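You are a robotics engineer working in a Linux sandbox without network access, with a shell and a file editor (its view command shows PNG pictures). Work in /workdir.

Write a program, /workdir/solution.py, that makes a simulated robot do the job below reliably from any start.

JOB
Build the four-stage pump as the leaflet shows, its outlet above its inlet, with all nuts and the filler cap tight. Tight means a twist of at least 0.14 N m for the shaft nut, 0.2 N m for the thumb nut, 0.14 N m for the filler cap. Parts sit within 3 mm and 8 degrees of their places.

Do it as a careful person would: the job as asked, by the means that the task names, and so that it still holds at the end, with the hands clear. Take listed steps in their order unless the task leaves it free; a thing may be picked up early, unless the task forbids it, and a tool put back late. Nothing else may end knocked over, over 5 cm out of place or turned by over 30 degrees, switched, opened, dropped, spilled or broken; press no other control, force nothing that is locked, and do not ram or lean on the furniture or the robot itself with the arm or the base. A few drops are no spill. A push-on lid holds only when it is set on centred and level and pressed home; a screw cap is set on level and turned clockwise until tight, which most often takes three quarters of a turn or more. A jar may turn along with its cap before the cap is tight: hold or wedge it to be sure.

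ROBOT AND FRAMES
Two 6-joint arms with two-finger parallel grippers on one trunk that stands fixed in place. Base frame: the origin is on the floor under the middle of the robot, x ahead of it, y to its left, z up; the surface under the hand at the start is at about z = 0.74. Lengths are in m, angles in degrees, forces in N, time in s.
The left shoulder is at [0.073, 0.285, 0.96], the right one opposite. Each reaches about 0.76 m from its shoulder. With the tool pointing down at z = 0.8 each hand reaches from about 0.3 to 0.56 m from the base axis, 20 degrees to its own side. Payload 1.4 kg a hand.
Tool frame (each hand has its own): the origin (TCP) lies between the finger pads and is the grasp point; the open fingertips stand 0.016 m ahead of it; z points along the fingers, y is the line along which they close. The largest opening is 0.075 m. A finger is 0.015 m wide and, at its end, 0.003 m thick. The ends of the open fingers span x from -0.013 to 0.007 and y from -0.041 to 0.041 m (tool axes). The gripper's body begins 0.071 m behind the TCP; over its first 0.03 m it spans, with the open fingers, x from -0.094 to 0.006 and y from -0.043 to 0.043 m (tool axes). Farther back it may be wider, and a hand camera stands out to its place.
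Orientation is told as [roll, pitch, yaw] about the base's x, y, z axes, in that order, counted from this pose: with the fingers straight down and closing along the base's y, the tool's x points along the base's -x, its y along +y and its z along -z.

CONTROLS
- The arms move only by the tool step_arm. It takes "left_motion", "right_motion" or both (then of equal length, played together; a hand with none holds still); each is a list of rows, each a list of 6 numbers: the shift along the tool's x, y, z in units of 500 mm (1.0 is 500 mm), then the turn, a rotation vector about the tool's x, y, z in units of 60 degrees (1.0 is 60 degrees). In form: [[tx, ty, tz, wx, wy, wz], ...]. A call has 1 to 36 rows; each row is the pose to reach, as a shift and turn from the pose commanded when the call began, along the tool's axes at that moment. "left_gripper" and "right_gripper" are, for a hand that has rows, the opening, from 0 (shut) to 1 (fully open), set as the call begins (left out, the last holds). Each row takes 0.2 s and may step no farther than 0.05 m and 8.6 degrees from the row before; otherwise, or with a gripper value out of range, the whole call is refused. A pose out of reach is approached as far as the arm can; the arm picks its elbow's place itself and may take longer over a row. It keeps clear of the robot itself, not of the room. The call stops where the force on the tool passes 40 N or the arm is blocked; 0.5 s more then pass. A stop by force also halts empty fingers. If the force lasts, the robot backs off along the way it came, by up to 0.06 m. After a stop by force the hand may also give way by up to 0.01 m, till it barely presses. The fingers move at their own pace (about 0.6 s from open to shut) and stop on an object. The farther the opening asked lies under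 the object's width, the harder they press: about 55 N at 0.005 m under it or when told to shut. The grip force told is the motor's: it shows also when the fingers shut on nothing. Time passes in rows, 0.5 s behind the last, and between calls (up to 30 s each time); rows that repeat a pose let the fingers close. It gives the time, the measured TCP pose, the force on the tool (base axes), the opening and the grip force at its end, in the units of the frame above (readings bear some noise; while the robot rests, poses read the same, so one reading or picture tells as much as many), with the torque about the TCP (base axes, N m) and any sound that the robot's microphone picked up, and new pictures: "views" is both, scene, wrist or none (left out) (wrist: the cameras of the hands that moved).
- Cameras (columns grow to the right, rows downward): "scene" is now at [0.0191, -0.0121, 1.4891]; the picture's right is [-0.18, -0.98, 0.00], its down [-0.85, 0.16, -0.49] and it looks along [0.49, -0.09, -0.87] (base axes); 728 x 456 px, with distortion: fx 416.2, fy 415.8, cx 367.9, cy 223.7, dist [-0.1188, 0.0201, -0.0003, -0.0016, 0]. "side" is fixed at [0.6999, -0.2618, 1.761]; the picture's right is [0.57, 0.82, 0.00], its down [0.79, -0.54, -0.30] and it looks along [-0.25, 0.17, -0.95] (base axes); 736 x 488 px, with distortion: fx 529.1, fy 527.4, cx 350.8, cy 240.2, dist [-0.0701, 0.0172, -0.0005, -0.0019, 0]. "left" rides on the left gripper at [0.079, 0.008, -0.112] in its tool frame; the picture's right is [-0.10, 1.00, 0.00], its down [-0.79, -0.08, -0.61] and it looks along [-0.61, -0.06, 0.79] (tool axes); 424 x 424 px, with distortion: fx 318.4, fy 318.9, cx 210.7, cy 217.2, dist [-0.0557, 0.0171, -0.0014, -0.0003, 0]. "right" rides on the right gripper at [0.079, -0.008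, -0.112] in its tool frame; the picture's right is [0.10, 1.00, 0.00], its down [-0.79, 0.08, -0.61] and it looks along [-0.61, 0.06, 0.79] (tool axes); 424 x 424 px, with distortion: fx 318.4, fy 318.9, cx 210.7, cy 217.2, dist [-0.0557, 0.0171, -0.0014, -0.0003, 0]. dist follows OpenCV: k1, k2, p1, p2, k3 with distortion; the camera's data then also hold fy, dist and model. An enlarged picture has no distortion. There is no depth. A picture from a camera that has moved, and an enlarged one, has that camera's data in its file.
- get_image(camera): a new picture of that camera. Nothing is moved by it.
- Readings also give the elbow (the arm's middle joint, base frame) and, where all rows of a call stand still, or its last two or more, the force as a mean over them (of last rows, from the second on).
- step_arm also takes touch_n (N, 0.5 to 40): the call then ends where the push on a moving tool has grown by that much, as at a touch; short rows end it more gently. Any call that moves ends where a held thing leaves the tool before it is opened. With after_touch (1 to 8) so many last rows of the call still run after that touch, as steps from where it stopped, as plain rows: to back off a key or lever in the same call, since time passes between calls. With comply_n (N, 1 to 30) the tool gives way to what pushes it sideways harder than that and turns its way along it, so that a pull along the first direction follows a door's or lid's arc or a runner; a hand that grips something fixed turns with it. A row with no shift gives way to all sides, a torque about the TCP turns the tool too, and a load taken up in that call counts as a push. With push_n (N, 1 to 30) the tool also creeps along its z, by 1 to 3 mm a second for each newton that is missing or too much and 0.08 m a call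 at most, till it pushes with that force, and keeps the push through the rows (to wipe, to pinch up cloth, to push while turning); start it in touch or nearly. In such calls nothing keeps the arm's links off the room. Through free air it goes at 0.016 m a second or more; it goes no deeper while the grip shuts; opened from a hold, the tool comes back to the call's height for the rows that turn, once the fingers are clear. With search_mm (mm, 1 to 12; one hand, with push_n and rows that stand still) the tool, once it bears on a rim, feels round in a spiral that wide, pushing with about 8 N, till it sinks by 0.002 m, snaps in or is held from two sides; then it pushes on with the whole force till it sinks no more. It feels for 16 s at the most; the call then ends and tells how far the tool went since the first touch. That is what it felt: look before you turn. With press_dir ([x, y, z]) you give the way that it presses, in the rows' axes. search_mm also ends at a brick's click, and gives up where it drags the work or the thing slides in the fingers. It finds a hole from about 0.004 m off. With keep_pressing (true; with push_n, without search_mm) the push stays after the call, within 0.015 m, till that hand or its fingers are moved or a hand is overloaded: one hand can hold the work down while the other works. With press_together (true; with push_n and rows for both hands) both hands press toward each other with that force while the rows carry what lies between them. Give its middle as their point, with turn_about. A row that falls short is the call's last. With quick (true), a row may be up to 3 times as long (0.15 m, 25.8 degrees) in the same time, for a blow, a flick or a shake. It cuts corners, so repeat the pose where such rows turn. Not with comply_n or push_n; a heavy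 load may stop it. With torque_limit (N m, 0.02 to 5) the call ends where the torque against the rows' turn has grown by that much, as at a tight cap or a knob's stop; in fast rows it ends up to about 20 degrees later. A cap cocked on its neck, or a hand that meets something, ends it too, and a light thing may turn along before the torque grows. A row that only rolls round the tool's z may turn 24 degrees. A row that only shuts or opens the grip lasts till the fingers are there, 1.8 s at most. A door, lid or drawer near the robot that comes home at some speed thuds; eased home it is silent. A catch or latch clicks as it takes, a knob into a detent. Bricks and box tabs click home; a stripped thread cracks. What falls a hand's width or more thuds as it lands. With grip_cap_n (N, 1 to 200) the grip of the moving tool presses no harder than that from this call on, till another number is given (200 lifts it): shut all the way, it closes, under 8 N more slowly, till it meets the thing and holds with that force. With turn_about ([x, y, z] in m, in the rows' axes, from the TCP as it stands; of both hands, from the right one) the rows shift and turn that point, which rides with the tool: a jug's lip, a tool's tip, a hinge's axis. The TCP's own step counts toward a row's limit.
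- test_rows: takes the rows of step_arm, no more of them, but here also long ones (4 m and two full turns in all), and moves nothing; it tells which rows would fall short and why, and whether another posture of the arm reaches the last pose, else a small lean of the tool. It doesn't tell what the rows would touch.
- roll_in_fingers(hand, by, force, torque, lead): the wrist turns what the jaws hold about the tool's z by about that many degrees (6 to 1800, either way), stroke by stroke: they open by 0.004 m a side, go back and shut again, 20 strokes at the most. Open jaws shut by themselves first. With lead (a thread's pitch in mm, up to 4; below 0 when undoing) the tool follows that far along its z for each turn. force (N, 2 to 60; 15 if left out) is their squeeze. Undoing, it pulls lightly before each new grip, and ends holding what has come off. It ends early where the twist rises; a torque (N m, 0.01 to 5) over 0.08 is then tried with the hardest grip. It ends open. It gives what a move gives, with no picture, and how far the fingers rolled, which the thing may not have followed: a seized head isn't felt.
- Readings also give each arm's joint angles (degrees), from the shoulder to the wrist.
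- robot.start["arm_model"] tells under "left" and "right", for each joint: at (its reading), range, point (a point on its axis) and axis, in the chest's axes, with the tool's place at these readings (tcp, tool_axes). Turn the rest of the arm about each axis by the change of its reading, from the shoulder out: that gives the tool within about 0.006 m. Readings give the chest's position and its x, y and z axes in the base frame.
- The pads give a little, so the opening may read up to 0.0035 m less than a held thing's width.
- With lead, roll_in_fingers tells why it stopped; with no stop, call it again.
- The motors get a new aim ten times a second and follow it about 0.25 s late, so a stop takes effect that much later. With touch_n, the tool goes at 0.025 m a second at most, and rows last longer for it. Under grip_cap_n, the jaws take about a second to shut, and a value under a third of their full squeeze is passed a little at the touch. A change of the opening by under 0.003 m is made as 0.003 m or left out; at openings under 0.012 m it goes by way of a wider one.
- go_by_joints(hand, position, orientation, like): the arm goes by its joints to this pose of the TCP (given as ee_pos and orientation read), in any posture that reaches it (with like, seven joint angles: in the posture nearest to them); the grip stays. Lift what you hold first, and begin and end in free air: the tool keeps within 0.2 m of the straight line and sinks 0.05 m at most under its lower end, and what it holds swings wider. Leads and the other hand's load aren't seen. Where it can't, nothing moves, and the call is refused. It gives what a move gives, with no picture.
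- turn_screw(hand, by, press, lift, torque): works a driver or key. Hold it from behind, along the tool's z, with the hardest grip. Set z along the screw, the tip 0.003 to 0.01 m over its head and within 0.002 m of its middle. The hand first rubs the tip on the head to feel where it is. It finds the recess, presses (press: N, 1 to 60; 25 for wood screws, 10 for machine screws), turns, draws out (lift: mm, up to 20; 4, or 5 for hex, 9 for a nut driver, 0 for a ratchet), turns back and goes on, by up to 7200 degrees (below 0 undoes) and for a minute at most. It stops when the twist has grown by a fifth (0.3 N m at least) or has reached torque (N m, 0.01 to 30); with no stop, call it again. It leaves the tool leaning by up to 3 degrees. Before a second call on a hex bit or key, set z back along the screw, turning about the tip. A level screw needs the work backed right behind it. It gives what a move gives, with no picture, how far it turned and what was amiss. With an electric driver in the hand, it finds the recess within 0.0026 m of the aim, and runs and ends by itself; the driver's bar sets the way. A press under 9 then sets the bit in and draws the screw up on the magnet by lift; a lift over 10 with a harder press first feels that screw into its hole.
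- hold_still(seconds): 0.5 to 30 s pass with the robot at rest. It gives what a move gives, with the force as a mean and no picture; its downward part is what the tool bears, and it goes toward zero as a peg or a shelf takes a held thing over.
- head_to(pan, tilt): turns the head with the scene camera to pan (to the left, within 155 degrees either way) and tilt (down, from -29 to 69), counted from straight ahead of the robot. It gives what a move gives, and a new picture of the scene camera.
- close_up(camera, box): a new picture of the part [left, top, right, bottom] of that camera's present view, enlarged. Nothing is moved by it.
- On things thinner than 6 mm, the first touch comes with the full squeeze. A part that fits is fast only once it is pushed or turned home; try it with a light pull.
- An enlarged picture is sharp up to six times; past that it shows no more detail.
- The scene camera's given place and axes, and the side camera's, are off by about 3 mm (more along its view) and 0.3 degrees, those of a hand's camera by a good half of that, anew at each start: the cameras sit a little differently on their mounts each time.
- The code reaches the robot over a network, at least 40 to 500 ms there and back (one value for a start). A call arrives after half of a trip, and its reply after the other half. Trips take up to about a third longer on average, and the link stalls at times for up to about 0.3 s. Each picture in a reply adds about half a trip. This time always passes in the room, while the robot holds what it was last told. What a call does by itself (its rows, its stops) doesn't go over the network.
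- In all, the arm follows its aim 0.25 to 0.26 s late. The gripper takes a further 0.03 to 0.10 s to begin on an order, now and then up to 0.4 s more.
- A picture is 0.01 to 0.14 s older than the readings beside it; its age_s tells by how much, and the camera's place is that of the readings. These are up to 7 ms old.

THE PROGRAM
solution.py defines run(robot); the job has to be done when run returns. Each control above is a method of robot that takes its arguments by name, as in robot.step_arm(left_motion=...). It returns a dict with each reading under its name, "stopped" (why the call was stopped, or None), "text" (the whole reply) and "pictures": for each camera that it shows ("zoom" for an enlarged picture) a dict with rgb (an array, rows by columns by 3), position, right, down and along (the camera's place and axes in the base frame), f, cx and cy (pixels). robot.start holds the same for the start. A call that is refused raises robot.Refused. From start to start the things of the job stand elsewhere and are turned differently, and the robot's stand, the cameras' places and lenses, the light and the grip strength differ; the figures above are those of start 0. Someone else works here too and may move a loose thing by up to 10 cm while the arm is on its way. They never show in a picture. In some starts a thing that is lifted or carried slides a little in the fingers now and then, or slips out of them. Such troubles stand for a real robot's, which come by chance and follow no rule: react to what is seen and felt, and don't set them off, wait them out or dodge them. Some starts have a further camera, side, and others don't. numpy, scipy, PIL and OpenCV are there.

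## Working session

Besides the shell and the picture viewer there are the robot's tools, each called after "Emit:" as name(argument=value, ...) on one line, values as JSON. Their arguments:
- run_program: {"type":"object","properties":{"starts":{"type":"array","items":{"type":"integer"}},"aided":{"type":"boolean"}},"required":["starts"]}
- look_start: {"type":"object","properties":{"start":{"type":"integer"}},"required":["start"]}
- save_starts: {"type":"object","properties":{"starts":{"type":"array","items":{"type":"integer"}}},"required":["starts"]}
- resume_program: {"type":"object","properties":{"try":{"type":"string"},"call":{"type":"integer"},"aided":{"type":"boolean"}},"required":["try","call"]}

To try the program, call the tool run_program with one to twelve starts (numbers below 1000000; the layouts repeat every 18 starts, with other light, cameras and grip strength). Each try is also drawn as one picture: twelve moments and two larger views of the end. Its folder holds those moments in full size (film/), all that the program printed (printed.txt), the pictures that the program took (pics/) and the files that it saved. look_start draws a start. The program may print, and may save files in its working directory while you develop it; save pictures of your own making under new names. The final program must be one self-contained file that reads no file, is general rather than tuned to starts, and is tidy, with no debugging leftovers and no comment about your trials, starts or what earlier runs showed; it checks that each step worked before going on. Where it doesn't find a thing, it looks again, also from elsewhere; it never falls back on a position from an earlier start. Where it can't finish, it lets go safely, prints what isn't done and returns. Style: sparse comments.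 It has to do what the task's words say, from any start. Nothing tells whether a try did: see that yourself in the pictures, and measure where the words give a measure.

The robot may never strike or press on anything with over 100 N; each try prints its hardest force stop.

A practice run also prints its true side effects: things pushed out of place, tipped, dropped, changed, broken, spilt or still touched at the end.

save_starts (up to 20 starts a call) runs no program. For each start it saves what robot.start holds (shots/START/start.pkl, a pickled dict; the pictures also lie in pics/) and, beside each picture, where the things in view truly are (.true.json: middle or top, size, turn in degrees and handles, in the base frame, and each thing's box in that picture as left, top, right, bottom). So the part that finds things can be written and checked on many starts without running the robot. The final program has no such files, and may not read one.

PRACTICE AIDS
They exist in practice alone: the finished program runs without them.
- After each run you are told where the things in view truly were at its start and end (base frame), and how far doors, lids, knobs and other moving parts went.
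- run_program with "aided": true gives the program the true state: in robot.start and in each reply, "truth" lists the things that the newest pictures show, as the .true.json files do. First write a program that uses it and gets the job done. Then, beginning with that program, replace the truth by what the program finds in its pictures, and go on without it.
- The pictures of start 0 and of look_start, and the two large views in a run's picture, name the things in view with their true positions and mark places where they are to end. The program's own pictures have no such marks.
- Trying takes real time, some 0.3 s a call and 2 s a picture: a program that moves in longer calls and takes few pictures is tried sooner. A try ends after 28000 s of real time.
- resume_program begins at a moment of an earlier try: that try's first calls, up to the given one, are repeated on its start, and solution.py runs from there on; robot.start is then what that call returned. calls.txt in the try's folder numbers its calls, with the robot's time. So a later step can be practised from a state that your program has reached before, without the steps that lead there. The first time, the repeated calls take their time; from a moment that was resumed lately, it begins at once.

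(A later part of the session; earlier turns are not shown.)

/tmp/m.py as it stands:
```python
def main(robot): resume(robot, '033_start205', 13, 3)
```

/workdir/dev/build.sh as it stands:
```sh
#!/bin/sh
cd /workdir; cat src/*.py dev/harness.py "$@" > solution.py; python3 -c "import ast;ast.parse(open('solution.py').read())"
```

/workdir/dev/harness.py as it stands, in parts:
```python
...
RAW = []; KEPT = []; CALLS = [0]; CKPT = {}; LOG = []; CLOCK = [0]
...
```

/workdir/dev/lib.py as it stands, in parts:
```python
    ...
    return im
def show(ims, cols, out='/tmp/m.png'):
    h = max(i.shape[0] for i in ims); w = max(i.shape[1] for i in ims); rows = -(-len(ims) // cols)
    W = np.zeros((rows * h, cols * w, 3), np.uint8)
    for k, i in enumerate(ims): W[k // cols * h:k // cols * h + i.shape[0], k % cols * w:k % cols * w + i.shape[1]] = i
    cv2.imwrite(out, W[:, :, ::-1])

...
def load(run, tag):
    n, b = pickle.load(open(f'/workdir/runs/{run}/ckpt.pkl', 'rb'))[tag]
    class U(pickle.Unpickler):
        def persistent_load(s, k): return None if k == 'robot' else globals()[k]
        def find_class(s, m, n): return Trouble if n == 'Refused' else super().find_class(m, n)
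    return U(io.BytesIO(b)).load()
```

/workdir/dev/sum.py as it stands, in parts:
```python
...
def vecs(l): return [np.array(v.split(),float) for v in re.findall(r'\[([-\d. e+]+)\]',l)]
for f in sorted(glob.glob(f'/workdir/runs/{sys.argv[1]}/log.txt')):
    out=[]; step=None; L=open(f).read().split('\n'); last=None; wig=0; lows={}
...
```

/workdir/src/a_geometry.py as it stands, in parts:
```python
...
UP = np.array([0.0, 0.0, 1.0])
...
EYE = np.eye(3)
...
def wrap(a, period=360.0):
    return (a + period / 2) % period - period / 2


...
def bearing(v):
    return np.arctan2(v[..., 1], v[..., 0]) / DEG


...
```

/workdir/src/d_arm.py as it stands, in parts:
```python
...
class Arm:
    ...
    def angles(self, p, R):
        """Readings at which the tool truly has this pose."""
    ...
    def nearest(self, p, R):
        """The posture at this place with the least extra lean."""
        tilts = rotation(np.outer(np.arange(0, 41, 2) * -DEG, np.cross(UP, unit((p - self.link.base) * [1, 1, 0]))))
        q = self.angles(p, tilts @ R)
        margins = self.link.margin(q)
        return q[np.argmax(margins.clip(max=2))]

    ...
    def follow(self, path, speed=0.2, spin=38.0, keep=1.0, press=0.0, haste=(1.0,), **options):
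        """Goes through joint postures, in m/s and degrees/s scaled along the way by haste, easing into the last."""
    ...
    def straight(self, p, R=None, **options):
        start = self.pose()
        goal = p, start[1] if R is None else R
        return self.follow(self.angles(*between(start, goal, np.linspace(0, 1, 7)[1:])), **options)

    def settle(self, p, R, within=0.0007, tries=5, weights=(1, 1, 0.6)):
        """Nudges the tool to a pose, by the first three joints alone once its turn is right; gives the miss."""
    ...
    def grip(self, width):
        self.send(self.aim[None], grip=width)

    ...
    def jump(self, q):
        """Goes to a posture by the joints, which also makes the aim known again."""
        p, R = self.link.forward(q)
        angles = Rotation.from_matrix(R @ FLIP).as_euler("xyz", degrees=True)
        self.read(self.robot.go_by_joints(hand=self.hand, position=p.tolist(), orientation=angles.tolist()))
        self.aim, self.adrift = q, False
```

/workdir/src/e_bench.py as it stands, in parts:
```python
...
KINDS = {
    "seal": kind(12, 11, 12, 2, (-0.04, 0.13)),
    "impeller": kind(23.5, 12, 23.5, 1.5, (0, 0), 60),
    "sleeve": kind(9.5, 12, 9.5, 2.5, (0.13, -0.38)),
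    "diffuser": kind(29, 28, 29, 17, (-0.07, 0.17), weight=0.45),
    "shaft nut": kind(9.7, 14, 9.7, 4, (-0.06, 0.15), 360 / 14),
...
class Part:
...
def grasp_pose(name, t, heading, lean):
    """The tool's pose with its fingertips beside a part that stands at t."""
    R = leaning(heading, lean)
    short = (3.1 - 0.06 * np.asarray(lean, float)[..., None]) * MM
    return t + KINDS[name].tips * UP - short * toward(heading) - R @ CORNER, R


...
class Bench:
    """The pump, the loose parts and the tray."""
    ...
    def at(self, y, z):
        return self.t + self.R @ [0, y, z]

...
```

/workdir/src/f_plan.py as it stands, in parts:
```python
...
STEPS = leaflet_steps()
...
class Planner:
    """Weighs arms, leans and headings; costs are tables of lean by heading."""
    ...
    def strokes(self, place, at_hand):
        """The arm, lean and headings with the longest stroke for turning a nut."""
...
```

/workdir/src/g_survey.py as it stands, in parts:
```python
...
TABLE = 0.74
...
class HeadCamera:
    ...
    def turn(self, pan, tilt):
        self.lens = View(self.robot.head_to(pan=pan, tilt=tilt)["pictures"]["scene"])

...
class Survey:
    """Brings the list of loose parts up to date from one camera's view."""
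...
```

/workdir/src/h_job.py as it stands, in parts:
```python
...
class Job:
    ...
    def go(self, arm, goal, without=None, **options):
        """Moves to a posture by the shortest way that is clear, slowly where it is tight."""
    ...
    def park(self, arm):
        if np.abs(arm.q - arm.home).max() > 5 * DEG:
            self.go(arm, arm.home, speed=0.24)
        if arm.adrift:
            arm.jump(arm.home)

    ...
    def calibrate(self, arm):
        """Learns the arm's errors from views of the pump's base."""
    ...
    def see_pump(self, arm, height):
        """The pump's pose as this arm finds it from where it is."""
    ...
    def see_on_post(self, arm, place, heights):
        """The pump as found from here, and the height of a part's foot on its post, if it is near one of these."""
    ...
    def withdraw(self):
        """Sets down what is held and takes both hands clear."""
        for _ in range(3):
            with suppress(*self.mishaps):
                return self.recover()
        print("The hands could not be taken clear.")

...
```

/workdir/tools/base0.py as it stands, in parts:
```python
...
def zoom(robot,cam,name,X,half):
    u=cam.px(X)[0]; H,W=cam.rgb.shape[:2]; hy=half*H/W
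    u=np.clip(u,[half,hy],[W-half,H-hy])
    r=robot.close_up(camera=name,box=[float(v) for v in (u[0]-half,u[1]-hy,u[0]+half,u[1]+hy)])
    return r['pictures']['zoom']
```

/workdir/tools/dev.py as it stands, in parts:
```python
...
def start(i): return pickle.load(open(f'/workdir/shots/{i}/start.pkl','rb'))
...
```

Emit:
run_program(starts=[306,307,309,313,317,319,308,310,311,314,320,322], aided=false)

```text
start 306: the program ran to its end; ended at 2005 s after 1257 calls; force stops 0; side effects: none; picture: runs/040_start306/film.png
truly, at the start (base frame, m): shaft seal middle [0.38, -0.219, 0.749], turned -79.0 degrees; impeller middle [0.674, -0.286, 0.746], turned -144.0 degrees; shaft sleeve middle [0.39, -0.271, 0.75], turned -79.0 degrees; diffuser middle [0.345, -0.001, 0.754], turned -63.0 degrees; impeller middle [0.548, -0.261, 0.746], turned 38.0 degrees; shaft sleeve middle [0.401, -0.323, 0.75], turned -79.0 degrees; diffuser middle [0.521, 0.19, 0.754], turned 155.0 degrees; impeller middle [0.608, -0.175, 0.746], turned 96.0 degrees; shaft sleeve middle [0.411, -0.375, 0.75], turned -79.0 degrees; diffuser middle [0.513, 0.092, 0.754], turned -82.0 degrees; impeller middle [0.589, -0.388, 0.746], turned 178.0 degrees; diffuser middle [0.639, 0.125, 0.754], turned 162.0 degrees; outlet head middle [0.349, 0.17, 0.76], turned -122.0 degrees; rod collar middle [0.326, -0.23, 0.748], turned -79.0 degrees; rod collar middle [0.336, -0.282, 0.748], turned -79.0 degrees; shaft nut middle [0.422, -0.427, 0.751], turned -79.0 degrees
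truly, at the end (base frame, m): shaft seal middle [0.49, -0.05, 0.791], turned -94.0 degrees; impeller middle [0.49, -0.05, 0.875], turned -155.0 degrees; shaft sleeve middle [0.49, -0.05, 0.815], turned -85.0 degrees; diffuser middle [0.49, -0.051, 0.806], turned -107.0 degrees; impeller middle [0.49, -0.05, 0.803], turned 85.0 degrees; shaft sleeve middle [0.49, -0.05, 0.863], turned -85.0 degrees; diffuser middle [0.49, -0.051, 0.854], turned 179.0 degrees; impeller middle [0.49, -0.05, 0.851], turned 85.0 degrees; shaft sleeve middle [0.49, -0.05, 0.839], turned -37.0 degrees; diffuser middle [0.49, -0.051, 0.83], turned -120.0 degrees; impeller middle [0.49, -0.05, 0.827], turned -95.0 degrees; diffuser middle [0.49, -0.051, 0.878], turned 177.0 degrees; outlet head middle [0.482, -0.05, 0.908], turned -90.0 degrees; rod collar middle [0.491, -0.001, 0.916], turned -28.0 degrees; rod collar middle [0.49, -0.101, 0.916], turned -79.0 degrees; shaft nut middle [0.49, -0.05, 0.888], turned -105.0 degrees

start 307: the program ran to its end; ended at 2048 s after 1372 calls; force stops 0; side effects: none; picture: runs/040_start307/film.png
truly, at the start (base frame, m): shaft seal middle [0.391, -0.181, 0.749], turned -85.0 degrees; impeller middle [0.568, -0.205, 0.746], turned -156.0 degrees; shaft sleeve middle [0.396, -0.233, 0.75], turned -85.0 degrees; diffuser middle [0.39, 0.383, 0.754], turned -40.0 degrees; impeller middle [0.604, -0.007, 0.746], turned 23.0 degrees; shaft sleeve middle [0.4, -0.286, 0.75], turned -85.0 degrees; diffuser middle [0.481, 0.247, 0.754], turned -103.0 degrees; impeller middle [0.358, -0.024, 0.746], turned 153.0 degrees; shaft sleeve middle [0.404, -0.339, 0.75], turned -85.0 degrees; diffuser middle [0.601, 0.207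, 0.754], turned 73.0 degrees; impeller middle [0.622, -0.303, 0.746], turned 113.0 degrees; diffuser middle [0.541, 0.411, 0.754], turned -68.0 degrees; outlet head middle [0.356, 0.223, 0.76], turned -126.0 degrees; rod collar middle [0.336, -0.185, 0.748], turned -85.0 degrees; rod collar middle [0.341, -0.238, 0.748], turned -85.0 degrees; shaft nut middle [0.409, -0.392, 0.751], turned -85.0 degrees
truly, at the end (base frame, m): shaft seal middle [0.49, 0.0, 0.791], turned -106.0 degrees; impeller middle [0.49, 0.0, 0.851], turned -154.0 degrees; shaft sleeve middle [0.49, 0.0, 0.839], turned -93.0 degrees; diffuser middle [0.49, -0.002, 0.854], turned -56.0 degrees; impeller middle [0.49, 0.0, 0.875], turned -35.0 degrees; shaft sleeve middle [0.489, 0.0, 0.815], turned -92.0 degrees; diffuser middle [0.49, -0.001, 0.806], turned -89.0 degrees; impeller middle [0.49, 0.0, 0.803], turned -151.0 degrees; shaft sleeve middle [0.49, -0.001, 0.863], turned -75.0 degrees; diffuser middle [0.49, -0.001, 0.83], turned 79.0 degrees; impeller middle [0.49, 0.0, 0.827], turned 87.0 degrees; diffuser middle [0.49, -0.001, 0.878], turned -145.0 degrees; outlet head middle [0.482, 0.0, 0.908], turned -91.0 degrees; rod collar middle [0.491, 0.05, 0.915], turned -33.0 degrees; rod collar middle [0.489, -0.05, 0.917], turned -177.0 degrees; shaft nut middle [0.49, 0.0, 0.888], turned -96.0 degrees

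start 309: the program ran to its end; ended at 2205 s after 1172 calls; force stops 0; side effects: none; picture: runs/040_start309/film.png
truly, at the start (base frame, m): shaft seal middle [0.391, -0.051, 0.749], turned -88.0 degrees; impeller middle [0.344, 0.05, 0.746], turned 39.0 degrees; shaft sleeve middle [0.393, -0.104, 0.75], turned -88.0 degrees; diffuser middle [0.598, 0.103, 0.754], turned -172.0 degrees; impeller middle [0.517, -0.332, 0.746], turned 83.0 degrees; shaft sleeve middle [0.395, -0.157, 0.75], turned -88.0 degrees; diffuser middle [0.504, 0.48, 0.754], turned 64.0 degrees; impeller middle [0.602, 0.018, 0.746], turned 15.0 degrees; shaft sleeve middle [0.397, -0.21, 0.75], turned -88.0 degrees; diffuser middle [0.376, 0.144, 0.754], turned 119.0 degrees; impeller middle [0.638, -0.124, 0.746], turned 85.0 degrees; diffuser middle [0.458, 0.289, 0.754], turned -51.0 degrees; outlet head middle [0.312, 0.368, 0.76], turned 147.0 degrees; rod collar middle [0.336, -0.053, 0.748], turned -88.0 degrees; rod collar middle [0.338, -0.106, 0.748], turned -88.0 degrees; shaft nut middle [0.398, -0.263, 0.751], turned -88.0 degrees
truly, at the end (base frame, m): shaft seal middle [0.49, 0.1, 0.791], turned -46.0 degrees; impeller middle [0.49, 0.1, 0.803], turned 28.0 degrees; shaft sleeve middle [0.49, 0.1, 0.815], turned -41.0 degrees; diffuser middle [0.491, 0.1, 0.878], turned 160.0 degrees; impeller middle [0.49, 0.1, 0.827], turned 87.0 degrees; shaft sleeve middle [0.49, 0.1, 0.839], turned -42.0 degrees; diffuser middle [0.49, 0.1, 0.806], turned 37.0 degrees; impeller middle [0.49, 0.1, 0.875], turned 83.0 degrees; shaft sleeve middle [0.49, 0.1, 0.863], turned -45.0 degrees; diffuser middle [0.491, 0.1, 0.854], turned 77.0 degrees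; impeller middle [0.49, 0.1, 0.851], turned 86.0 degrees; diffuser middle [0.49, 0.1, 0.83], turned -54.0 degrees; outlet head middle [0.482, 0.1, 0.908], turned -92.0 degrees; rod collar middle [0.492, 0.15, 0.916], turned -50.0 degrees; rod collar middle [0.489, 0.05, 0.916], turned -41.0 degrees; shaft nut middle [0.49, 0.1, 0.888], turned -106.0 degrees

start 313: the program ran to its end; ended at 2253 s after 1182 calls; force stops 0; side effects: none; picture: runs/040_start313/film.png
truly, at the start (base frame, m): shaft seal middle [0.285, -0.036, 0.749], turned -88.0 degrees; impeller middle [0.403, -0.049, 0.746], turned -103.0 degrees; shaft sleeve middle [0.287, -0.088, 0.75], turned -88.0 degrees; diffuser middle [0.525, 0.22, 0.754], turned -175.0 degrees; impeller middle [0.454, -0.204, 0.746], turned -126.0 degrees; shaft sleeve middle [0.289, -0.141, 0.75], turned -88.0 degrees; diffuser middle [0.439, 0.388, 0.754], turned -100.0 degrees; impeller middle [0.487, -0.084, 0.746], turned 0.0 degrees; shaft sleeve middle [0.291, -0.194, 0.75], turned -88.0 degrees; diffuser middle [0.272, 0.468, 0.754], turned -4.0 degrees; impeller middle [0.497, 0.054, 0.746], turned -150.0 degrees; diffuser middle [0.528, 0.388, 0.754], turned -6.0 degrees; outlet head middle [0.223, 0.29, 0.76], turned -37.0 degrees; rod collar middle [0.23, -0.037, 0.748], turned -88.0 degrees; rod collar middle [0.232, -0.09, 0.748], turned -88.0 degrees; shaft nut middle [0.293, -0.247, 0.751], turned -88.0 degrees
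truly, at the end (base frame, m): shaft seal middle [0.39, 0.15, 0.791], turned -16.0 degrees; impeller middle [0.39, 0.15, 0.803], turned -150.0 degrees; shaft sleeve middle [0.39, 0.15, 0.815], turned -23.0 degrees; diffuser middle [0.391, 0.151, 0.854], turned 139.0 degrees; impeller middle [0.39, 0.15, 0.875], turned -95.0 degrees; shaft sleeve middle [0.39, 0.15, 0.839], turned -33.0 degrees; diffuser middle [0.391, 0.15, 0.806], turned -115.0 degrees; impeller middle [0.39, 0.15, 0.851], turned 26.0 degrees; shaft sleeve middle [0.39, 0.15, 0.863], turned -28.0 degrees; diffuser middle [0.391, 0.151, 0.878], turned -120.0 degrees; impeller middle [0.39, 0.15, 0.827], turned 148.0 degrees; diffuser middle [0.39, 0.15, 0.83], turned -16.0 degrees; outlet head middle [0.382, 0.15, 0.908], turned -90.0 degrees; rod collar middle [0.391, 0.1, 0.916], turned -1.0 degrees; rod collar middle [0.391, 0.2, 0.916], turned -6.0 degrees; shaft nut middle [0.39, 0.15, 0.888], turned -55.0 degrees

start 317: the program ran to its end; ended at 2143 s after 1134 calls; force stops 0; side effects: none; picture: runs/040_start317/film.png
truly, at the start (base frame, m): shaft seal middle [0.372, -0.155, 0.749], turned -82.0 degrees; impeller middle [0.499, -0.178, 0.746], turned 47.0 degrees; shaft sleeve middle [0.379, -0.208, 0.75], turned -82.0 degrees; diffuser middle [0.467, 0.156, 0.754], turned -7.0 degrees; impeller middle [0.505, -0.286, 0.746], turned 95.0 degrees; shaft sleeve middle [0.387, -0.26, 0.75], turned -82.0 degrees; diffuser middle [0.361, 0.298, 0.754], turned 60.0 degrees; impeller middle [0.572, 0.135, 0.746], turned 63.0 degrees; shaft sleeve middle [0.394, -0.313, 0.75], turned -82.0 degrees; diffuser middle [0.518, 0.244, 0.754], turned -83.0 degrees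; impeller middle [0.578, -0.173, 0.746], turned 99.0 degrees; diffuser middle [0.529, 0.356, 0.754], turned 144.0 degrees; outlet head middle [0.338, 0.07, 0.76], turned -134.0 degrees; rod collar middle [0.318, -0.162, 0.748], turned -82.0 degrees; rod collar middle [0.325, -0.215, 0.748], turned -82.0 degrees; shaft nut middle [0.401, -0.365, 0.751], turned -82.0 degrees
truly, at the end (base frame, m): shaft seal middle [0.491, 0.0, 0.791], turned -107.0 degrees; impeller middle [0.49, 0.0, 0.851], turned 87.0 degrees; shaft sleeve middle [0.49, 0.0, 0.815], turned -99.0 degrees; diffuser middle [0.491, 0.0, 0.806], turned 13.0 degrees; impeller middle [0.49, 0.0, 0.803], turned 150.0 degrees; shaft sleeve middle [0.49, 0.0, 0.839], turned -85.0 degrees; diffuser middle [0.491, 0.0, 0.878], turned 4.0 degrees; impeller middle [0.49, 0.0, 0.827], turned 89.0 degrees; shaft sleeve middle [0.49, 0.0, 0.863], turned -76.0 degrees; diffuser middle [0.491, 0.0, 0.83], turned -84.0 degrees; impeller middle [0.49, 0.0, 0.875], turned 85.0 degrees; diffuser middle [0.491, 0.0, 0.854], turned 148.0 degrees; outlet head middle [0.483, 0.0, 0.908], turned -90.0 degrees; rod collar middle [0.491, 0.05, 0.916], turned -29.0 degrees; rod collar middle [0.491, -0.05, 0.916], turned -103.0 degrees; shaft nut middle [0.49, 0.0, 0.888], turned -91.0 degrees

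start 319: the program ran to its end; ended at 1946 s after 1204 calls; force stops 0; side effects: none; picture: runs/040_start319/film.png
truly, at the start (base frame, m): shaft seal middle [0.4, -0.1, 0.749], turned -90.0 degrees; impeller middle [0.658, -0.14, 0.746], turned 11.0 degrees; shaft sleeve middle [0.4, -0.153, 0.75], turned -90.0 degrees; diffuser middle [0.626, 0.016, 0.754], turned 141.0 degrees; impeller middle [0.495, -0.329, 0.746], turned 16.0 degrees; shaft sleeve middle [0.399, -0.206, 0.75], turned -90.0 degrees; diffuser middle [0.6, 0.294, 0.754], turned -113.0 degrees; impeller middle [0.5, -0.105, 0.746], turned -148.0 degrees; shaft sleeve middle [0.399, -0.259, 0.75], turned -90.0 degrees; diffuser middle [0.5, 0.426, 0.754], turned 152.0 degrees; impeller middle [0.559, -0.411, 0.746], turned -104.0 degrees; diffuser middle [0.322, 0.068, 0.754], turned 44.0 degrees; outlet head middle [0.406, 0.253, 0.76], turned -110.0 degrees; rod collar middle [0.345, -0.1, 0.748], turned -90.0 degrees; rod collar middle [0.345, -0.153, 0.748], turned -90.0 degrees; shaft nut middle [0.398, -0.312, 0.751], turned -90.0 degrees
truly, at the end (base frame, m): shaft seal middle [0.49, 0.05, 0.791], turned -49.0 degrees; impeller middle [0.49, 0.05, 0.803], turned -30.0 degrees; shaft sleeve middle [0.49, 0.05, 0.815], turned -35.0 degrees; diffuser middle [0.49, 0.05, 0.878], turned 106.0 degrees; impeller middle [0.49, 0.05, 0.851], turned 28.0 degrees; shaft sleeve middle [0.49, 0.05, 0.863], turned -47.0 degrees; diffuser middle [0.49, 0.05, 0.854], turned 156.0 degrees; impeller middle [0.49, 0.05, 0.875], turned -155.0 degrees; shaft sleeve middle [0.49, 0.05, 0.839], turned -90.0 degrees; diffuser middle [0.49, 0.05, 0.806], turned 137.0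 degrees; impeller middle [0.49, 0.05, 0.827], turned -95.0 degrees; diffuser middle [0.49, 0.05, 0.83], turned 88.0 degrees; outlet head middle [0.482, 0.05, 0.908], turned -90.0 degrees; rod collar middle [0.49, 0.1, 0.916], turned -45.0 degrees; rod collar middle [0.49, -0.001, 0.916], turned -42.0 degrees; shaft nut middle [0.49, 0.05, 0.888], turned -111.0 degrees

start 308: the program ran to its end; ended at 2246 s after 1229 calls; force stops 0; side effects: none; picture: runs/040_start308/film.png
truly, at the start (base frame, m): shaft seal middle [0.392, -0.102, 0.749], turned -97.0 degrees; impeller middle [0.528, -0.309, 0.746], turned 138.0 degrees; shaft sleeve middle [0.386, -0.154, 0.75], turned -97.0 degrees; diffuser middle [0.607, 0.069, 0.754], turned 36.0 degrees; impeller middle [0.58, -0.104, 0.746], turned -177.0 degrees; shaft sleeve middle [0.38, -0.207, 0.75], turned -97.0 degrees; diffuser middle [0.521, 0.368, 0.754], turned -73.0 degrees; impeller middle [0.326, 0.048, 0.746], turned -7.0 degrees; shaft sleeve middle [0.373, -0.26, 0.75], turned -97.0 degrees; diffuser middle [0.749, 0.331, 0.754], turned -72.0 degrees; impeller middle [0.523, -0.233, 0.746], turned 87.0 degrees; diffuser middle [0.592, 0.19, 0.754], turned 82.0 degrees; outlet head middle [0.376, 0.231, 0.76], turned 143.0 degrees; rod collar middle [0.338, -0.095, 0.748], turned -97.0 degrees; rod collar middle [0.331, -0.148, 0.748], turned -97.0 degrees; shaft nut middle [0.367, -0.312, 0.751], turned -97.0 degrees
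truly, at the end (base frame, m): shaft seal middle [0.49, 0.05, 0.791], turned -47.0 degrees; impeller middle [0.49, 0.05, 0.875], turned 145.0 degrees; shaft sleeve middle [0.489, 0.05, 0.815], turned -44.0 degrees; diffuser middle [0.489, 0.051, 0.854], turned 79.0 degrees; impeller middle [0.49, 0.05, 0.827], turned 148.0 degrees; shaft sleeve middle [0.489, 0.051, 0.863], turned -98.0 degrees; diffuser middle [0.49, 0.05, 0.83], turned -80.0 degrees; impeller middle [0.49, 0.05, 0.803], turned -32.0 degrees; shaft sleeve middle [0.49, 0.05, 0.839], turned -94.0 degrees; diffuser middle [0.49, 0.051, 0.878], turned -71.0 degrees; impeller middle [0.49, 0.05, 0.851], turned 84.0 degrees; diffuser middle [0.49, 0.05, 0.806], turned 105.0 degrees; outlet head middle [0.482, 0.05, 0.908], turned -91.0 degrees; rod collar middle [0.491, 0.1, 0.916], turned -51.0 degrees; rod collar middle [0.49, 0.0, 0.916], turned -49.0 degrees; shaft nut middle [0.49, 0.05, 0.888], turned -139.0 degrees

start 310: the program ran to its end; ended at 2043 s after 1291 calls; force stops 0; side effects: none; picture: runs/040_start310/film.png
truly, at the start (base frame, m): shaft seal middle [0.478, -0.044, 0.749], turned -88.0 degrees; impeller middle [0.335, 0.171, 0.746], turned 124.0 degrees; shaft sleeve middle [0.479, -0.097, 0.75], turned -88.0 degrees; diffuser middle [0.548, 0.411, 0.754], turned 89.0 degrees; impeller middle [0.287, -0.248, 0.746], turned -170.0 degrees; shaft sleeve middle [0.481, -0.15, 0.75], turned -88.0 degrees; diffuser middle [0.318, 0.332, 0.754], turned 67.0 degrees; impeller middle [0.6, 0.188, 0.746], turned 98.0 degrees; shaft sleeve middle [0.482, -0.203, 0.75], turned -88.0 degrees; diffuser middle [0.345, 0.052, 0.754], turned -33.0 degrees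; impeller middle [0.617, 0.044, 0.746], turned 179.0 degrees; diffuser middle [0.672, 0.359, 0.754], turned -111.0 degrees; outlet head middle [0.45, 0.286, 0.76], turned -23.0 degrees; rod collar middle [0.423, -0.046, 0.748], turned -88.0 degrees; rod collar middle [0.424, -0.099, 0.748], turned -88.0 degrees; shaft nut middle [0.484, -0.256, 0.751], turned -88.0 degrees
truly, at the end (base frame, m): shaft seal middle [0.49, 0.1, 0.791], turned -76.0 degrees; impeller middle [0.49, 0.1, 0.803], turned 88.0 degrees; shaft sleeve middle [0.49, 0.1, 0.815], turned -62.0 degrees; diffuser middle [0.49, 0.1, 0.806], turned 75.0 degrees; impeller middle [0.49, 0.1, 0.851], turned -95.0 degrees; shaft sleeve middle [0.49, 0.099, 0.839], turned -52.0 degrees; diffuser middle [0.49, 0.099, 0.854], turned -26.0 degrees; impeller middle [0.49, 0.1, 0.827], turned 27.0 degrees; shaft sleeve middle [0.49, 0.1, 0.863], turned -85.0 degrees; diffuser middle [0.49, 0.099, 0.83], turned 9.0 degrees; impeller middle [0.49, 0.1, 0.875], turned 143.0 degrees; diffuser middle [0.491, 0.1, 0.878], turned -118.0 degrees; outlet head middle [0.482, 0.1, 0.908], turned -92.0 degrees; rod collar middle [0.492, 0.15, 0.916], turned -49.0 degrees; rod collar middle [0.489, 0.05, 0.916], turned -47.0 degrees; shaft nut middle [0.49, 0.1, 0.888], turned -109.0 degrees

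start 311: the program ran to its end; ended at 2026 s after 1210 calls; force stops 0; side effects: none; picture: runs/040_start311/film.png
truly, at the start (base frame, m): shaft seal middle [0.381, -0.015, 0.749], turned -85.0 degrees; impeller middle [0.641, 0.141, 0.746], turned 40.0 degrees; shaft sleeve middle [0.386, -0.067, 0.75], turned -85.0 degrees; diffuser middle [0.618, 0.544, 0.754], turned -167.0 degrees; impeller middle [0.564, 0.032, 0.746], turned 5.0 degrees; shaft sleeve middle [0.391, -0.12, 0.75], turned -85.0 degrees; diffuser middle [0.645, 0.43, 0.754], turned 76.0 degrees; impeller middle [0.637, 0.034, 0.746], turned 78.0 degrees; shaft sleeve middle [0.396, -0.173, 0.75], turned -85.0 degrees; diffuser middle [0.446, 0.311, 0.754], turned 5.0 degrees; impeller middle [0.611, -0.045, 0.746], turned 115.0 degrees; diffuser middle [0.394, 0.425, 0.754], turned -60.0 degrees; outlet head middle [0.331, 0.226, 0.76], turned 64.0 degrees; rod collar middle [0.326, -0.02, 0.748], turned -85.0 degrees; rod collar middle [0.331, -0.073, 0.748], turned -85.0 degrees; shaft nut middle [0.401, -0.226, 0.751], turned -85.0 degrees
truly, at the end (base frame, m): shaft seal middle [0.49, 0.15, 0.791], turned -41.0 degrees; impeller middle [0.49, 0.15, 0.851], turned 86.0 degrees; shaft sleeve middle [0.49, 0.15, 0.815], turned -36.0 degrees; diffuser middle [0.49, 0.15, 0.878], turned 168.0 degrees; impeller middle [0.489, 0.15, 0.827], turned -32.0 degrees; shaft sleeve middle [0.489, 0.15, 0.839], turned -38.0 degrees; diffuser middle [0.49, 0.15, 0.854], turned 58.0 degrees; impeller middle [0.49, 0.15, 0.875], turned 85.0 degrees; shaft sleeve middle [0.49, 0.15, 0.863], turned -35.0 degrees; diffuser middle [0.49, 0.15, 0.806], turned 5.0 degrees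; impeller middle [0.489, 0.15, 0.803], turned 90.0 degrees; diffuser middle [0.49, 0.149, 0.83], turned -79.0 degrees; outlet head middle [0.481, 0.15, 0.908], turned -90.0 degrees; rod collar middle [0.49, 0.2, 0.916], turned -38.0 degrees; rod collar middle [0.49, 0.1, 0.916], turned -36.0 degrees; shaft nut middle [0.49, 0.15, 0.888], turned -56.0 degrees

start 314: the program ran to its end; ended at 2727 s after 1505 calls; force stops 0; side effects: none; picture: runs/040_start314/film.png
truly, at the start (base frame, m): shaft seal middle [0.527, -0.122, 0.749], turned -93.0 degrees; impeller middle [0.685, -0.139, 0.746], turned 148.0 degrees; shaft sleeve middle [0.523, -0.175, 0.75], turned -93.0 degrees; diffuser middle [0.659, 0.218, 0.754], turned -31.0 degrees; impeller middle [0.618, -0.243, 0.746], turned -174.0 degrees; shaft sleeve middle [0.52, -0.228, 0.75], turned -93.0 degrees; diffuser middle [0.429, 0.116, 0.754], turned -5.0 degrees; impeller middle [0.481, -0.027, 0.746], turned 123.0 degrees; shaft sleeve middle [0.517, -0.281, 0.75], turned -93.0 degrees; diffuser middle [0.573, 0.336, 0.754], turned -47.0 degrees; impeller middle [0.737, -0.278, 0.746], turned -41.0 degrees; diffuser middle [0.712, 0.402, 0.754], turned -122.0 degrees; outlet head middle [0.459, 0.295, 0.76], turned -73.0 degrees; rod collar middle [0.472, -0.119, 0.748], turned -93.0 degrees; rod collar middle [0.469, -0.172, 0.748], turned -93.0 degrees; shaft nut middle [0.514, -0.334, 0.751], turned -93.0 degrees
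truly, at the end (base frame, m): shaft seal middle [0.59, 0.05, 0.791], turned -46.0 degrees; impeller middle [0.59, 0.05, 0.875], turned -157.0 degrees; shaft sleeve middle [0.59, 0.05, 0.815], turned -63.0 degrees; diffuser middle [0.59, 0.05, 0.854], turned -36.0 degrees; impeller middle [0.59, 0.05, 0.827], turned -94.0 degrees; shaft sleeve middle [0.59, 0.05, 0.863], turned -90.0 degrees; diffuser middle [0.59, 0.051, 0.806], turned 19.0 degrees; impeller middle [0.59, 0.05, 0.803], turned 147.0 degrees; shaft sleeve middle [0.59, 0.05, 0.839], turned -84.0 degrees; diffuser middle [0.59, 0.05, 0.83], turned -48.0 degrees; impeller middle [0.59, 0.05, 0.851], turned -35.0 degrees; diffuser middle [0.59, 0.05, 0.878], turned -133.0 degrees; outlet head middle [0.582, 0.05, 0.908], turned -92.0 degrees; rod collar middle [0.592, 0.1, 0.916], turned -56.0 degrees; rod collar middle [0.589, 0.0, 0.916], turned -93.0 degrees; shaft nut middle [0.59, 0.05, 0.888], turned -112.0 degrees

start 320: the program ran to its end; ended at 2094 s after 1326 calls; force stops 0; side effects: none; picture: runs/040_start320/film.png
truly, at the start (base frame, m): shaft seal middle [0.437, -0.165, 0.749], turned -84.0 degrees; impeller middle [0.404, -0.063, 0.746], turned 7.0 degrees; shaft sleeve middle [0.442, -0.218, 0.75], turned -84.0 degrees; diffuser middle [0.409, 0.282, 0.754], turned -31.0 degrees; impeller middle [0.743, -0.341, 0.746], turned 42.0 degrees; shaft sleeve middle [0.447, -0.27, 0.75], turned -84.0 degrees; diffuser middle [0.6, 0.28, 0.754], turned 115.0 degrees; impeller middle [0.566, -0.273, 0.746], turned 52.0 degrees; shaft sleeve middle [0.453, -0.323, 0.75], turned -84.0 degrees; diffuser middle [0.537, 0.175, 0.754], turned 7.0 degrees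; impeller middle [0.723, -0.232, 0.746], turned -19.0 degrees; diffuser middle [0.731, 0.32, 0.754], turned 1.0 degrees; outlet head middle [0.376, 0.136, 0.76], turned -45.0 degrees; rod collar middle [0.382, -0.171, 0.748], turned -84.0 degrees; rod collar middle [0.387, -0.223, 0.748], turned -84.0 degrees; shaft nut middle [0.458, -0.376, 0.751], turned -84.0 degrees
truly, at the end (base frame, m): shaft seal middle [0.54, 0.0, 0.791], turned -105.0 degrees; impeller middle [0.54, 0.0, 0.803], turned -32.0 degrees; shaft sleeve middle [0.54, 0.0, 0.839], turned -90.0 degrees; diffuser middle [0.541, 0.0, 0.83], turned -29.0 degrees; impeller middle [0.54, 0.0, 0.875], turned 24.0 degrees; shaft sleeve middle [0.54, 0.0, 0.815], turned -86.0 degrees; diffuser middle [0.541, 0.0, 0.854], turned 113.0 degrees; impeller middle [0.54, 0.0, 0.827], turned 86.0 degrees; shaft sleeve middle [0.54, 0.0, 0.863], turned -80.0 degrees; diffuser middle [0.54, 0.0, 0.806], turned 20.0 degrees; impeller middle [0.54, 0.0, 0.851], turned -36.0 degrees; diffuser middle [0.541, 0.0, 0.878], turned -1.0 degrees; outlet head middle [0.532, 0.0, 0.908], turned -91.0 degrees; rod collar middle [0.542, 0.05, 0.916], turned -37.0 degrees; rod collar middle [0.54, -0.05, 0.916], turned -87.0 degrees; shaft nut middle [0.54, 0.0, 0.888], turned -102.0 degrees

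start 322: the program ran to its end; ended at 2224 s after 1255 calls; force stops 0; side effects: none; picture: runs/040_start322/film.png
truly, at the start (base frame, m): shaft seal middle [0.382, -0.031, 0.749], turned -81.0 degrees; impeller middle [0.607, -0.016, 0.746], turned 177.0 degrees; shaft sleeve middle [0.39, -0.083, 0.75], turned -81.0 degrees; diffuser middle [0.35, 0.255, 0.754], turned -178.0 degrees; impeller middle [0.659, -0.195, 0.746], turned 52.0 degrees; shaft sleeve middle [0.398, -0.135, 0.75], turned -81.0 degrees; diffuser middle [0.316, 0.096, 0.754], turned -150.0 degrees; impeller middle [0.558, -0.18, 0.746], turned 73.0 degrees; shaft sleeve middle [0.406, -0.188, 0.75], turned -81.0 degrees; diffuser middle [0.596, 0.14, 0.754], turned 77.0 degrees; impeller middle [0.619, -0.109, 0.746], turned 93.0 degrees; diffuser middle [0.58, 0.47, 0.754], turned 68.0 degrees; outlet head middle [0.414, 0.38, 0.76], turned 152.0 degrees; rod collar middle [0.327, -0.039, 0.748], turned -81.0 degrees; rod collar middle [0.335, -0.091, 0.748], turned -81.0 degrees; shaft nut middle [0.414, -0.24, 0.751], turned -81.0 degrees
truly, at the end (base frame, m): shaft seal middle [0.49, 0.15, 0.791], turned -47.0 degrees; impeller middle [0.49, 0.15, 0.803], turned 149.0 degrees; shaft sleeve middle [0.49, 0.15, 0.863], turned -56.0 degrees; diffuser middle [0.489, 0.15, 0.854], turned 131.0 degrees; impeller middle [0.49, 0.15, 0.875], turned 24.0 degrees; shaft sleeve middle [0.49, 0.15, 0.815], turned -28.0 degrees; diffuser middle [0.489, 0.15, 0.83], turned -105.0 degrees; impeller middle [0.49, 0.15, 0.827], turned 87.0 degrees; shaft sleeve middle [0.49, 0.15, 0.839], turned -30.0 degrees; diffuser middle [0.49, 0.15, 0.878], turned 61.0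 degrees; impeller middle [0.49, 0.15, 0.851], turned 86.0 degrees; diffuser middle [0.489, 0.15, 0.806], turned 62.0 degrees; outlet head middle [0.482, 0.15, 0.908], turned -91.0 degrees; rod collar middle [0.491, 0.2, 0.916], turned -29.0 degrees; rod collar middle [0.49, 0.1, 0.916], turned -32.0 degrees; shaft nut middle [0.49, 0.15, 0.888], turned -59.0 degrees
```

```bash
cd /workdir; for d in runs/040_*; do echo "$d: $(cat $d/printed.txt | head -3)"; done; ls runs/040_start306/pics | grep png | sort -n | tail -5; cat runs/040_start306/pics/$(ls runs/040_start306/pics | grep json | sort -n | tail -1); cat > /tmp/ends.py <<'E'
import sys,glob,cv2,numpy as np,os
T=[]
for d in sorted(glob.glob('/workdir/runs/'+sys.argv[1])):
    P=sorted(glob.glob(d+'/pics/*zoom.png'),key=lambda p:int(os.path.basename(p).split('_')[0]))
    im=cv2.imread(P[-1]); h,w=im.shape[:2]; im=im[:,w//2-h*3//8:w//2+h*3//8]
    im=cv2.resize(im,(330,440),interpolation=cv2.INTER_AREA); cv2.putText(im,d.split('start')[-1],(5,20),0,.7,(0,0,255),2); T.append(im)
while len(T)%4: T.append(T[0]*0)
cv2.imwrite('/tmp/m.png',np.vstack([np.hstack(T[i:i+4]) for i in range(0,len(T),4)]))
E
python3 /tmp/ends.py '040_*'
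```

```text
runs/040_start306: 
runs/040_start307: 
runs/040_start308: 
runs/040_start309: 
runs/040_start310: 
runs/040_start311: 
runs/040_start313: 
runs/040_start314: 
runs/040_start317: 
runs/040_start319: 
runs/040_start320: 
runs/040_start322: 
1294_zoom.png
1295_zoom.png
1322_zoom.png
1323_zoom.png
1327_zoom.png
{"position": [0.025, -0.0001, 1.4944], "right": [-0.0008, -1.0, 0.0], "down": [-0.829, 0.0006, -0.5593], "along": [0.5593, -0.0004, -0.829], "f": 1500.1, "cx": 252.9, "cy": 267.4, "age_s": 0.088}
```

View /tmp/m.png

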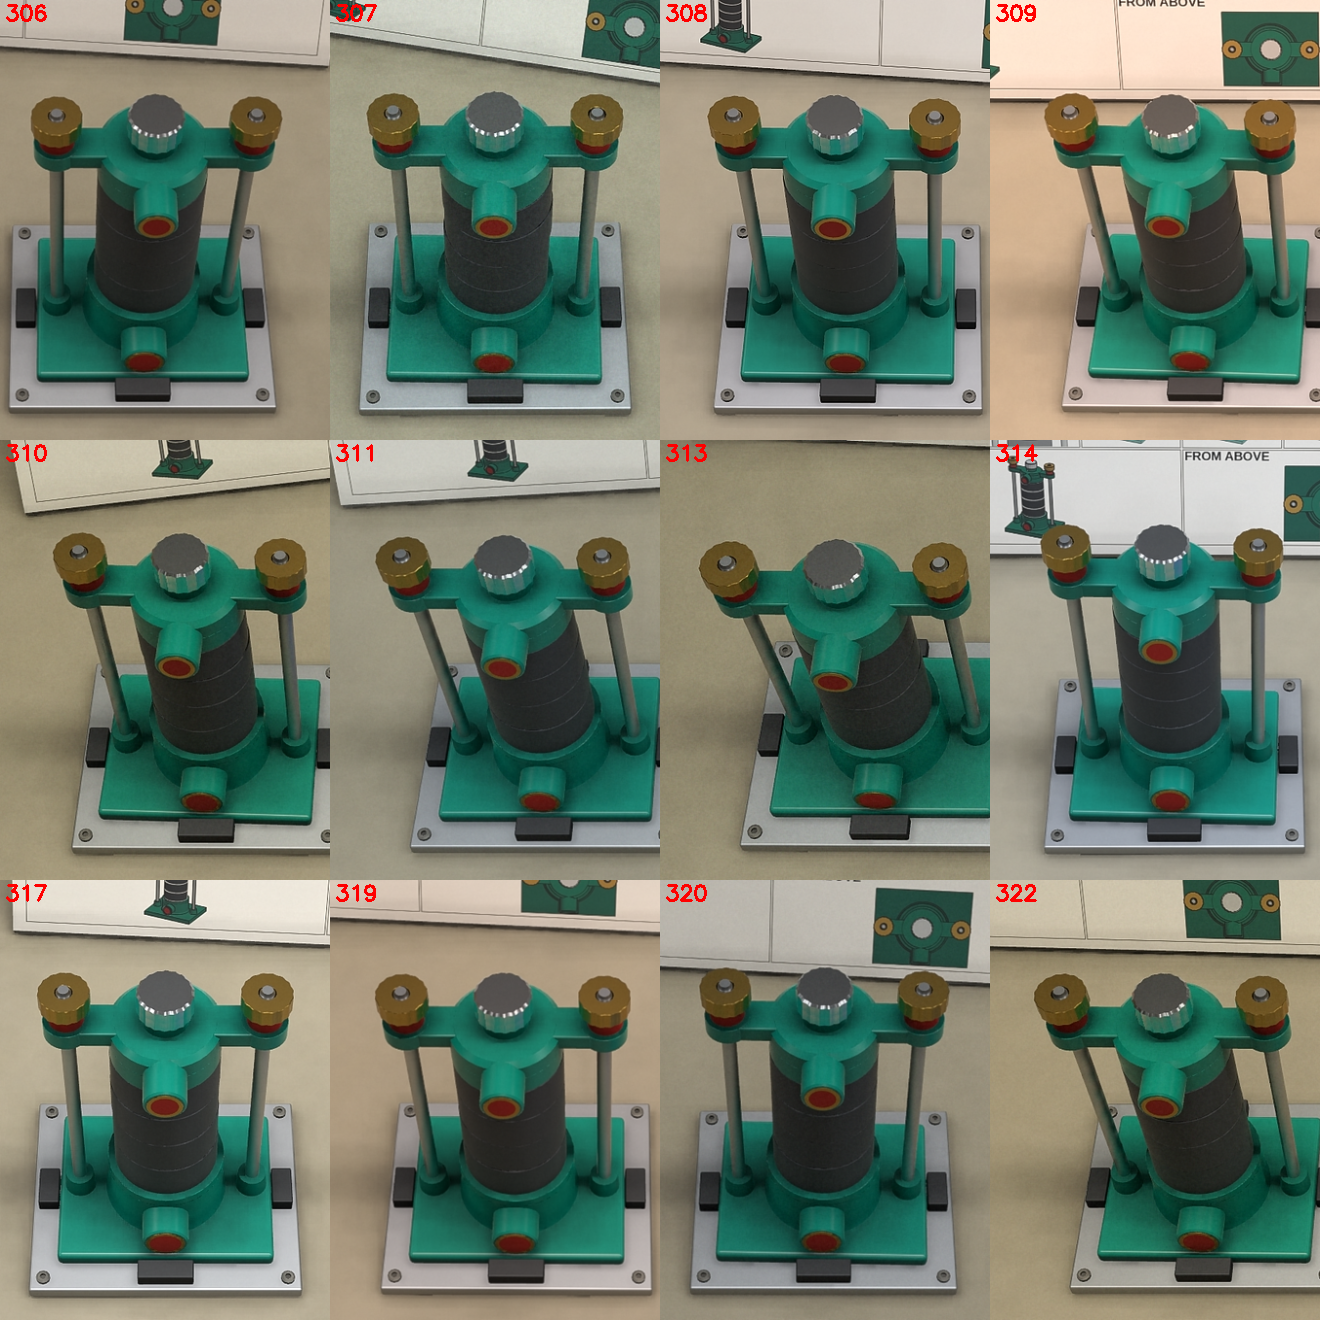

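```bash
cd /workdir; cp solution.py bak/final_040.py; cp -r src bak/src_040; cat dev/res.py; for s in 307 313 314; do tail -4 runs/040_start$s/calls.txt; done; python3 - <<'E'
import pickle
d=pickle.load(open('/workdir/shots/1/start.pkl','rb')); print(d.keys())
R=pickle.load(open('/workdir/runs/039_start220/raw.pkl','rb')); print([r for r in R if r[1]=='step_arm'][-1][2].keys())
E
```

```text
def resume(robot, run, tag, steps=1, again=False):
    job = restore(run, tag, robot); job.left_at = None
    for place in STEPS[job.done:job.done + steps]:
        checkpoint(job.done, job)
        if again:
            job.recover(); arm = job.nearest_arm(job.bench.t); job.left_at = again
            log('ON POST', job.is_on_post(arm, place)); log('SEAT', job.seat(arm, place))
        else: job.install(place)
        job.done += 1
    job.withdraw()
1369 2043.7 s step_arm
1370 2044.7 s step_arm
1371 2048.0 s step_arm
1372 2048.1 s close_up
1179 2248.2 s step_arm
1180 2251.1 s step_arm
1181 2252.1 s step_arm
1182 2252.4 s close_up
1502 2721.0 s step_arm
1503 2722.2 s step_arm
1504 2726.4 s step_arm
1505 2726.6 s close_up
dict_keys(['stopped', 'text', 'clock', 'left_ee_pos', 'left_orientation', 'left_ft_force', 'left_ft_torque', 'left_width', 'left_gripper_force', 'left_joint angles', 'left_elbow', 'right_ee_pos', 'right_orientation', 'right_ft_force', 'right_ft_torque', 'right_width', 'right_gripper_force', 'right_joint angles', 'right_elbow', 'chest position', 'chest axes', 'head pan, tilt', 'pictures', 'arm_model'])
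dict_keys(['stopped', 'clock', 'left_ee_pos', 'left_orientation', 'left_ft_force', 'left_mean force', 'left_ft_torque', 'left_width', 'left_gripper_force', 'left_joint angles', 'left_elbow', 'right_ee_pos', 'right_orientation', 'right_ft_force', 'right_mean force', 'right_ft_torque', 'right_width', 'right_gripper_force', 'right_joint angles', 'right_elbow', "right joints allow a turn about the tool's z of", 'chest position', 'chest axes', 'head pan, tilt'])
```

Emit:
save_starts(starts=[307,313,314])

```text
shots/307: start.pkl, pics/000_scene.true.json, pics/000_right.true.json, pics/000_left.true.json, pics/000_side.true.json
shots/313: start.pkl, pics/000_scene.true.json, pics/000_right.true.json, pics/000_left.true.json, pics/000_side.true.json
shots/314: start.pkl, pics/000_scene.true.json, pics/000_right.true.json, pics/000_left.true.json, pics/000_side.true.json
```

```bash
cd /workdir; cat > dev/tight.py <<'E'
def tight_test(robot, n, xy):
    start = pickle.load(open('/workdir/shots/%d/start.pkl' % n, 'rb'))
    start['pictures'] = {h: robot.get_image(camera=h)['pictures'][h] for h in ('left', 'right')}
    start.update({k: v for k, v in robot.hold_still(seconds=0.5).items() if k != 'pictures'})
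    robot.start = start
    job = Job(robot)
    for arm in job.arms: arm.jump(arm.home)
    job.head.turn(0, 56)
    bench = job.bench = Bench(np.array([*xy, TABLE]), EYE)
    bench.built = [Part(p.name, bench.at(p.y, p.seat), bench.R) for p in STEPS]
    job.planner = Planner(bench, job.arms)
    Survey(bench, job.head)
    for arm in job.arms: job.calibrate(arm)
    full = bench.built
    for place, need in ((STEPS[16], 0.2), (STEPS[17], 0.2), (STEPS[18], 0.14)):
        bench.built = [b for b, p in zip(full, STEPS) if p is not place]
        size = KINDS[place.name]
        arm, lean, first, last = job.planner.strokes(place, None)
        for other in job.arms:
            if other is not arm: job.park(other)
        mid = (first + last) / 2 + 15
        job.go(arm, arm.nearest(*grasp_pose(place.name, bench.at(place.y, place.seat + 0.02), mid, lean)), grip=size.opening)
        pump = job.see_pump(arm, 0.17); post = pump.t + pump.R @ [0, place.y, place.seat]
        pose = lambda h, dz=0: grasp_pose(place.name, post + dz * UP, h, lean)
        arm.straight(*pose(mid), speed=0.04); arm.settle(*pose(mid))
        def yaw():
            job.see_on_post(arm, place, [place.seat]); k = KEPT[-1]
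            pump = [x for x in KEPT if x['tag'] == 'pump'][-1]
            return bearing(k['Rt'][:, 0]), k['score'], ((k['t'] - pump['t']) @ pump['Rt'])[2] * 1e3
        y0, sc, z = yaw(); out = []
        for limit in (need, 1.5 * need, 2 * need):
            arm.grip(size.squeeze); t0 = RAW[-1][2][arm.hand + '_ft_torque']
            arm.follow([arm.angles(*pose(h)) for h in np.linspace(mid, mid - 30, 10)[1:]], spin=5, torque_limit=limit)
            went = mid - bearing(-arm.pose()[1][:, 0]); stopped = bool(arm.stopped); t1 = RAW[-1][2][arm.hand + '_ft_torque']
            arm.grip(size.opening); arm.straight(*pose(mid), speed=0.03); arm.settle(*pose(mid))
            y, sc, z = yaw()
            out.append('lim %.2f stop %s hand %.0f tz %.2f nut %.1f (%.2f)' % (limit, stopped, went, t1[2] - t0[2], -wrap(y - y0, size.period), sc))
        print(place.name, arm.hand, 'z %.1f' % z, ' | '.join(out))
        arm.straight(*pose(mid, 0.02), speed=0.04)
    bench.built = full
    job.withdraw()
E
echo "def main(robot): tight_test(robot,307,(0.49,0.0))" > /tmp/m.py; dev/build.sh dev/tight.py /tmp/m.py
```

```text
(no output)
```

Emit:
resume_program(try="040_start307", call=1372)

```text
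start 307: the program ran to its end; ended at 2265 s after 155 calls; force stops 0; side effects: none; picture: runs/042_start307/film.png
truly, at the start (base frame, m): shaft seal middle [0.391, -0.181, 0.749], turned -85.0 degrees; impeller middle [0.568, -0.205, 0.746], turned -156.0 degrees; shaft sleeve middle [0.396, -0.233, 0.75], turned -85.0 degrees; diffuser middle [0.39, 0.383, 0.754], turned -40.0 degrees; impeller middle [0.604, -0.007, 0.746], turned 23.0 degrees; shaft sleeve middle [0.4, -0.286, 0.75], turned -85.0 degrees; diffuser middle [0.481, 0.247, 0.754], turned -103.0 degrees; impeller middle [0.358, -0.024, 0.746], turned 153.0 degrees; shaft sleeve middle [0.404, -0.339, 0.75], turned -85.0 degrees; diffuser middle [0.601, 0.207, 0.754], turned 73.0 degrees; impeller middle [0.622, -0.303, 0.746], turned 113.0 degrees; diffuser middle [0.541, 0.411, 0.754], turned -68.0 degrees; outlet head middle [0.356, 0.223, 0.76], turned -126.0 degrees; rod collar middle [0.336, -0.185, 0.748], turned -85.0 degrees; rod collar middle [0.341, -0.238, 0.748], turned -85.0 degrees; shaft nut middle [0.409, -0.392, 0.751], turned -85.0 degrees
truly, at the end (base frame, m): shaft seal middle [0.49, 0.0, 0.791], turned -106.0 degrees; impeller middle [0.49, 0.0, 0.851], turned -153.0 degrees; shaft sleeve middle [0.49, 0.0, 0.839], turned -93.0 degrees; diffuser middle [0.489, -0.002, 0.854], turned -56.0 degrees; impeller middle [0.49, 0.0, 0.875], turned -34.0 degrees; shaft sleeve middle [0.489, 0.0, 0.815], turned -92.0 degrees; diffuser middle [0.49, -0.001, 0.806], turned -89.0 degrees; impeller middle [0.49, 0.0, 0.803], turned -151.0 degrees; shaft sleeve middle [0.49, 0.0, 0.863], turned -75.0 degrees; diffuser middle [0.49, -0.001, 0.83],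 turned 79.0 degrees; impeller middle [0.49, 0.0, 0.827], turned 88.0 degrees; diffuser middle [0.49, -0.001, 0.878], turned -145.0 degrees; outlet head middle [0.482, 0.0, 0.908], turned -92.0 degrees; rod collar middle [0.491, 0.051, 0.915], turned -34.0 degrees; rod collar middle [0.488, -0.049, 0.917], turned -178.0 degrees; shaft nut middle [0.49, 0.0, 0.888], turned -96.0 degrees
thumb nut left z 179.7 lim 0.20 stop True hand -1 tz -0.03 nut -0.2 (0.57) | lim 0.30 stop True hand -1 tz 0.10 nut -0.1 (0.65) | lim 0.40 stop False hand 29 tz -0.02 nut -0.4 (0.63)
thumb nut right z 181.2 lim 0.20 stop True hand 3 tz -0.01 nut 0.0 (0.67) | lim 0.30 stop True hand 13 tz -0.01 nut 2.8 (0.64) | lim 0.40 stop True hand 26 tz 0.10 nut -4.8 (0.68)
cap left z 181.0 lim 0.14 stop True hand 0 tz -0.06 nut -0.0 (0.80) | lim 0.21 stop True hand -0 tz 0.07 nut 0.0 (0.80) | lim 0.28 stop True hand 15 tz 0.04 nut -0.1 (0.79)

calls 155 clock 2265 real 383 cpu 11
```

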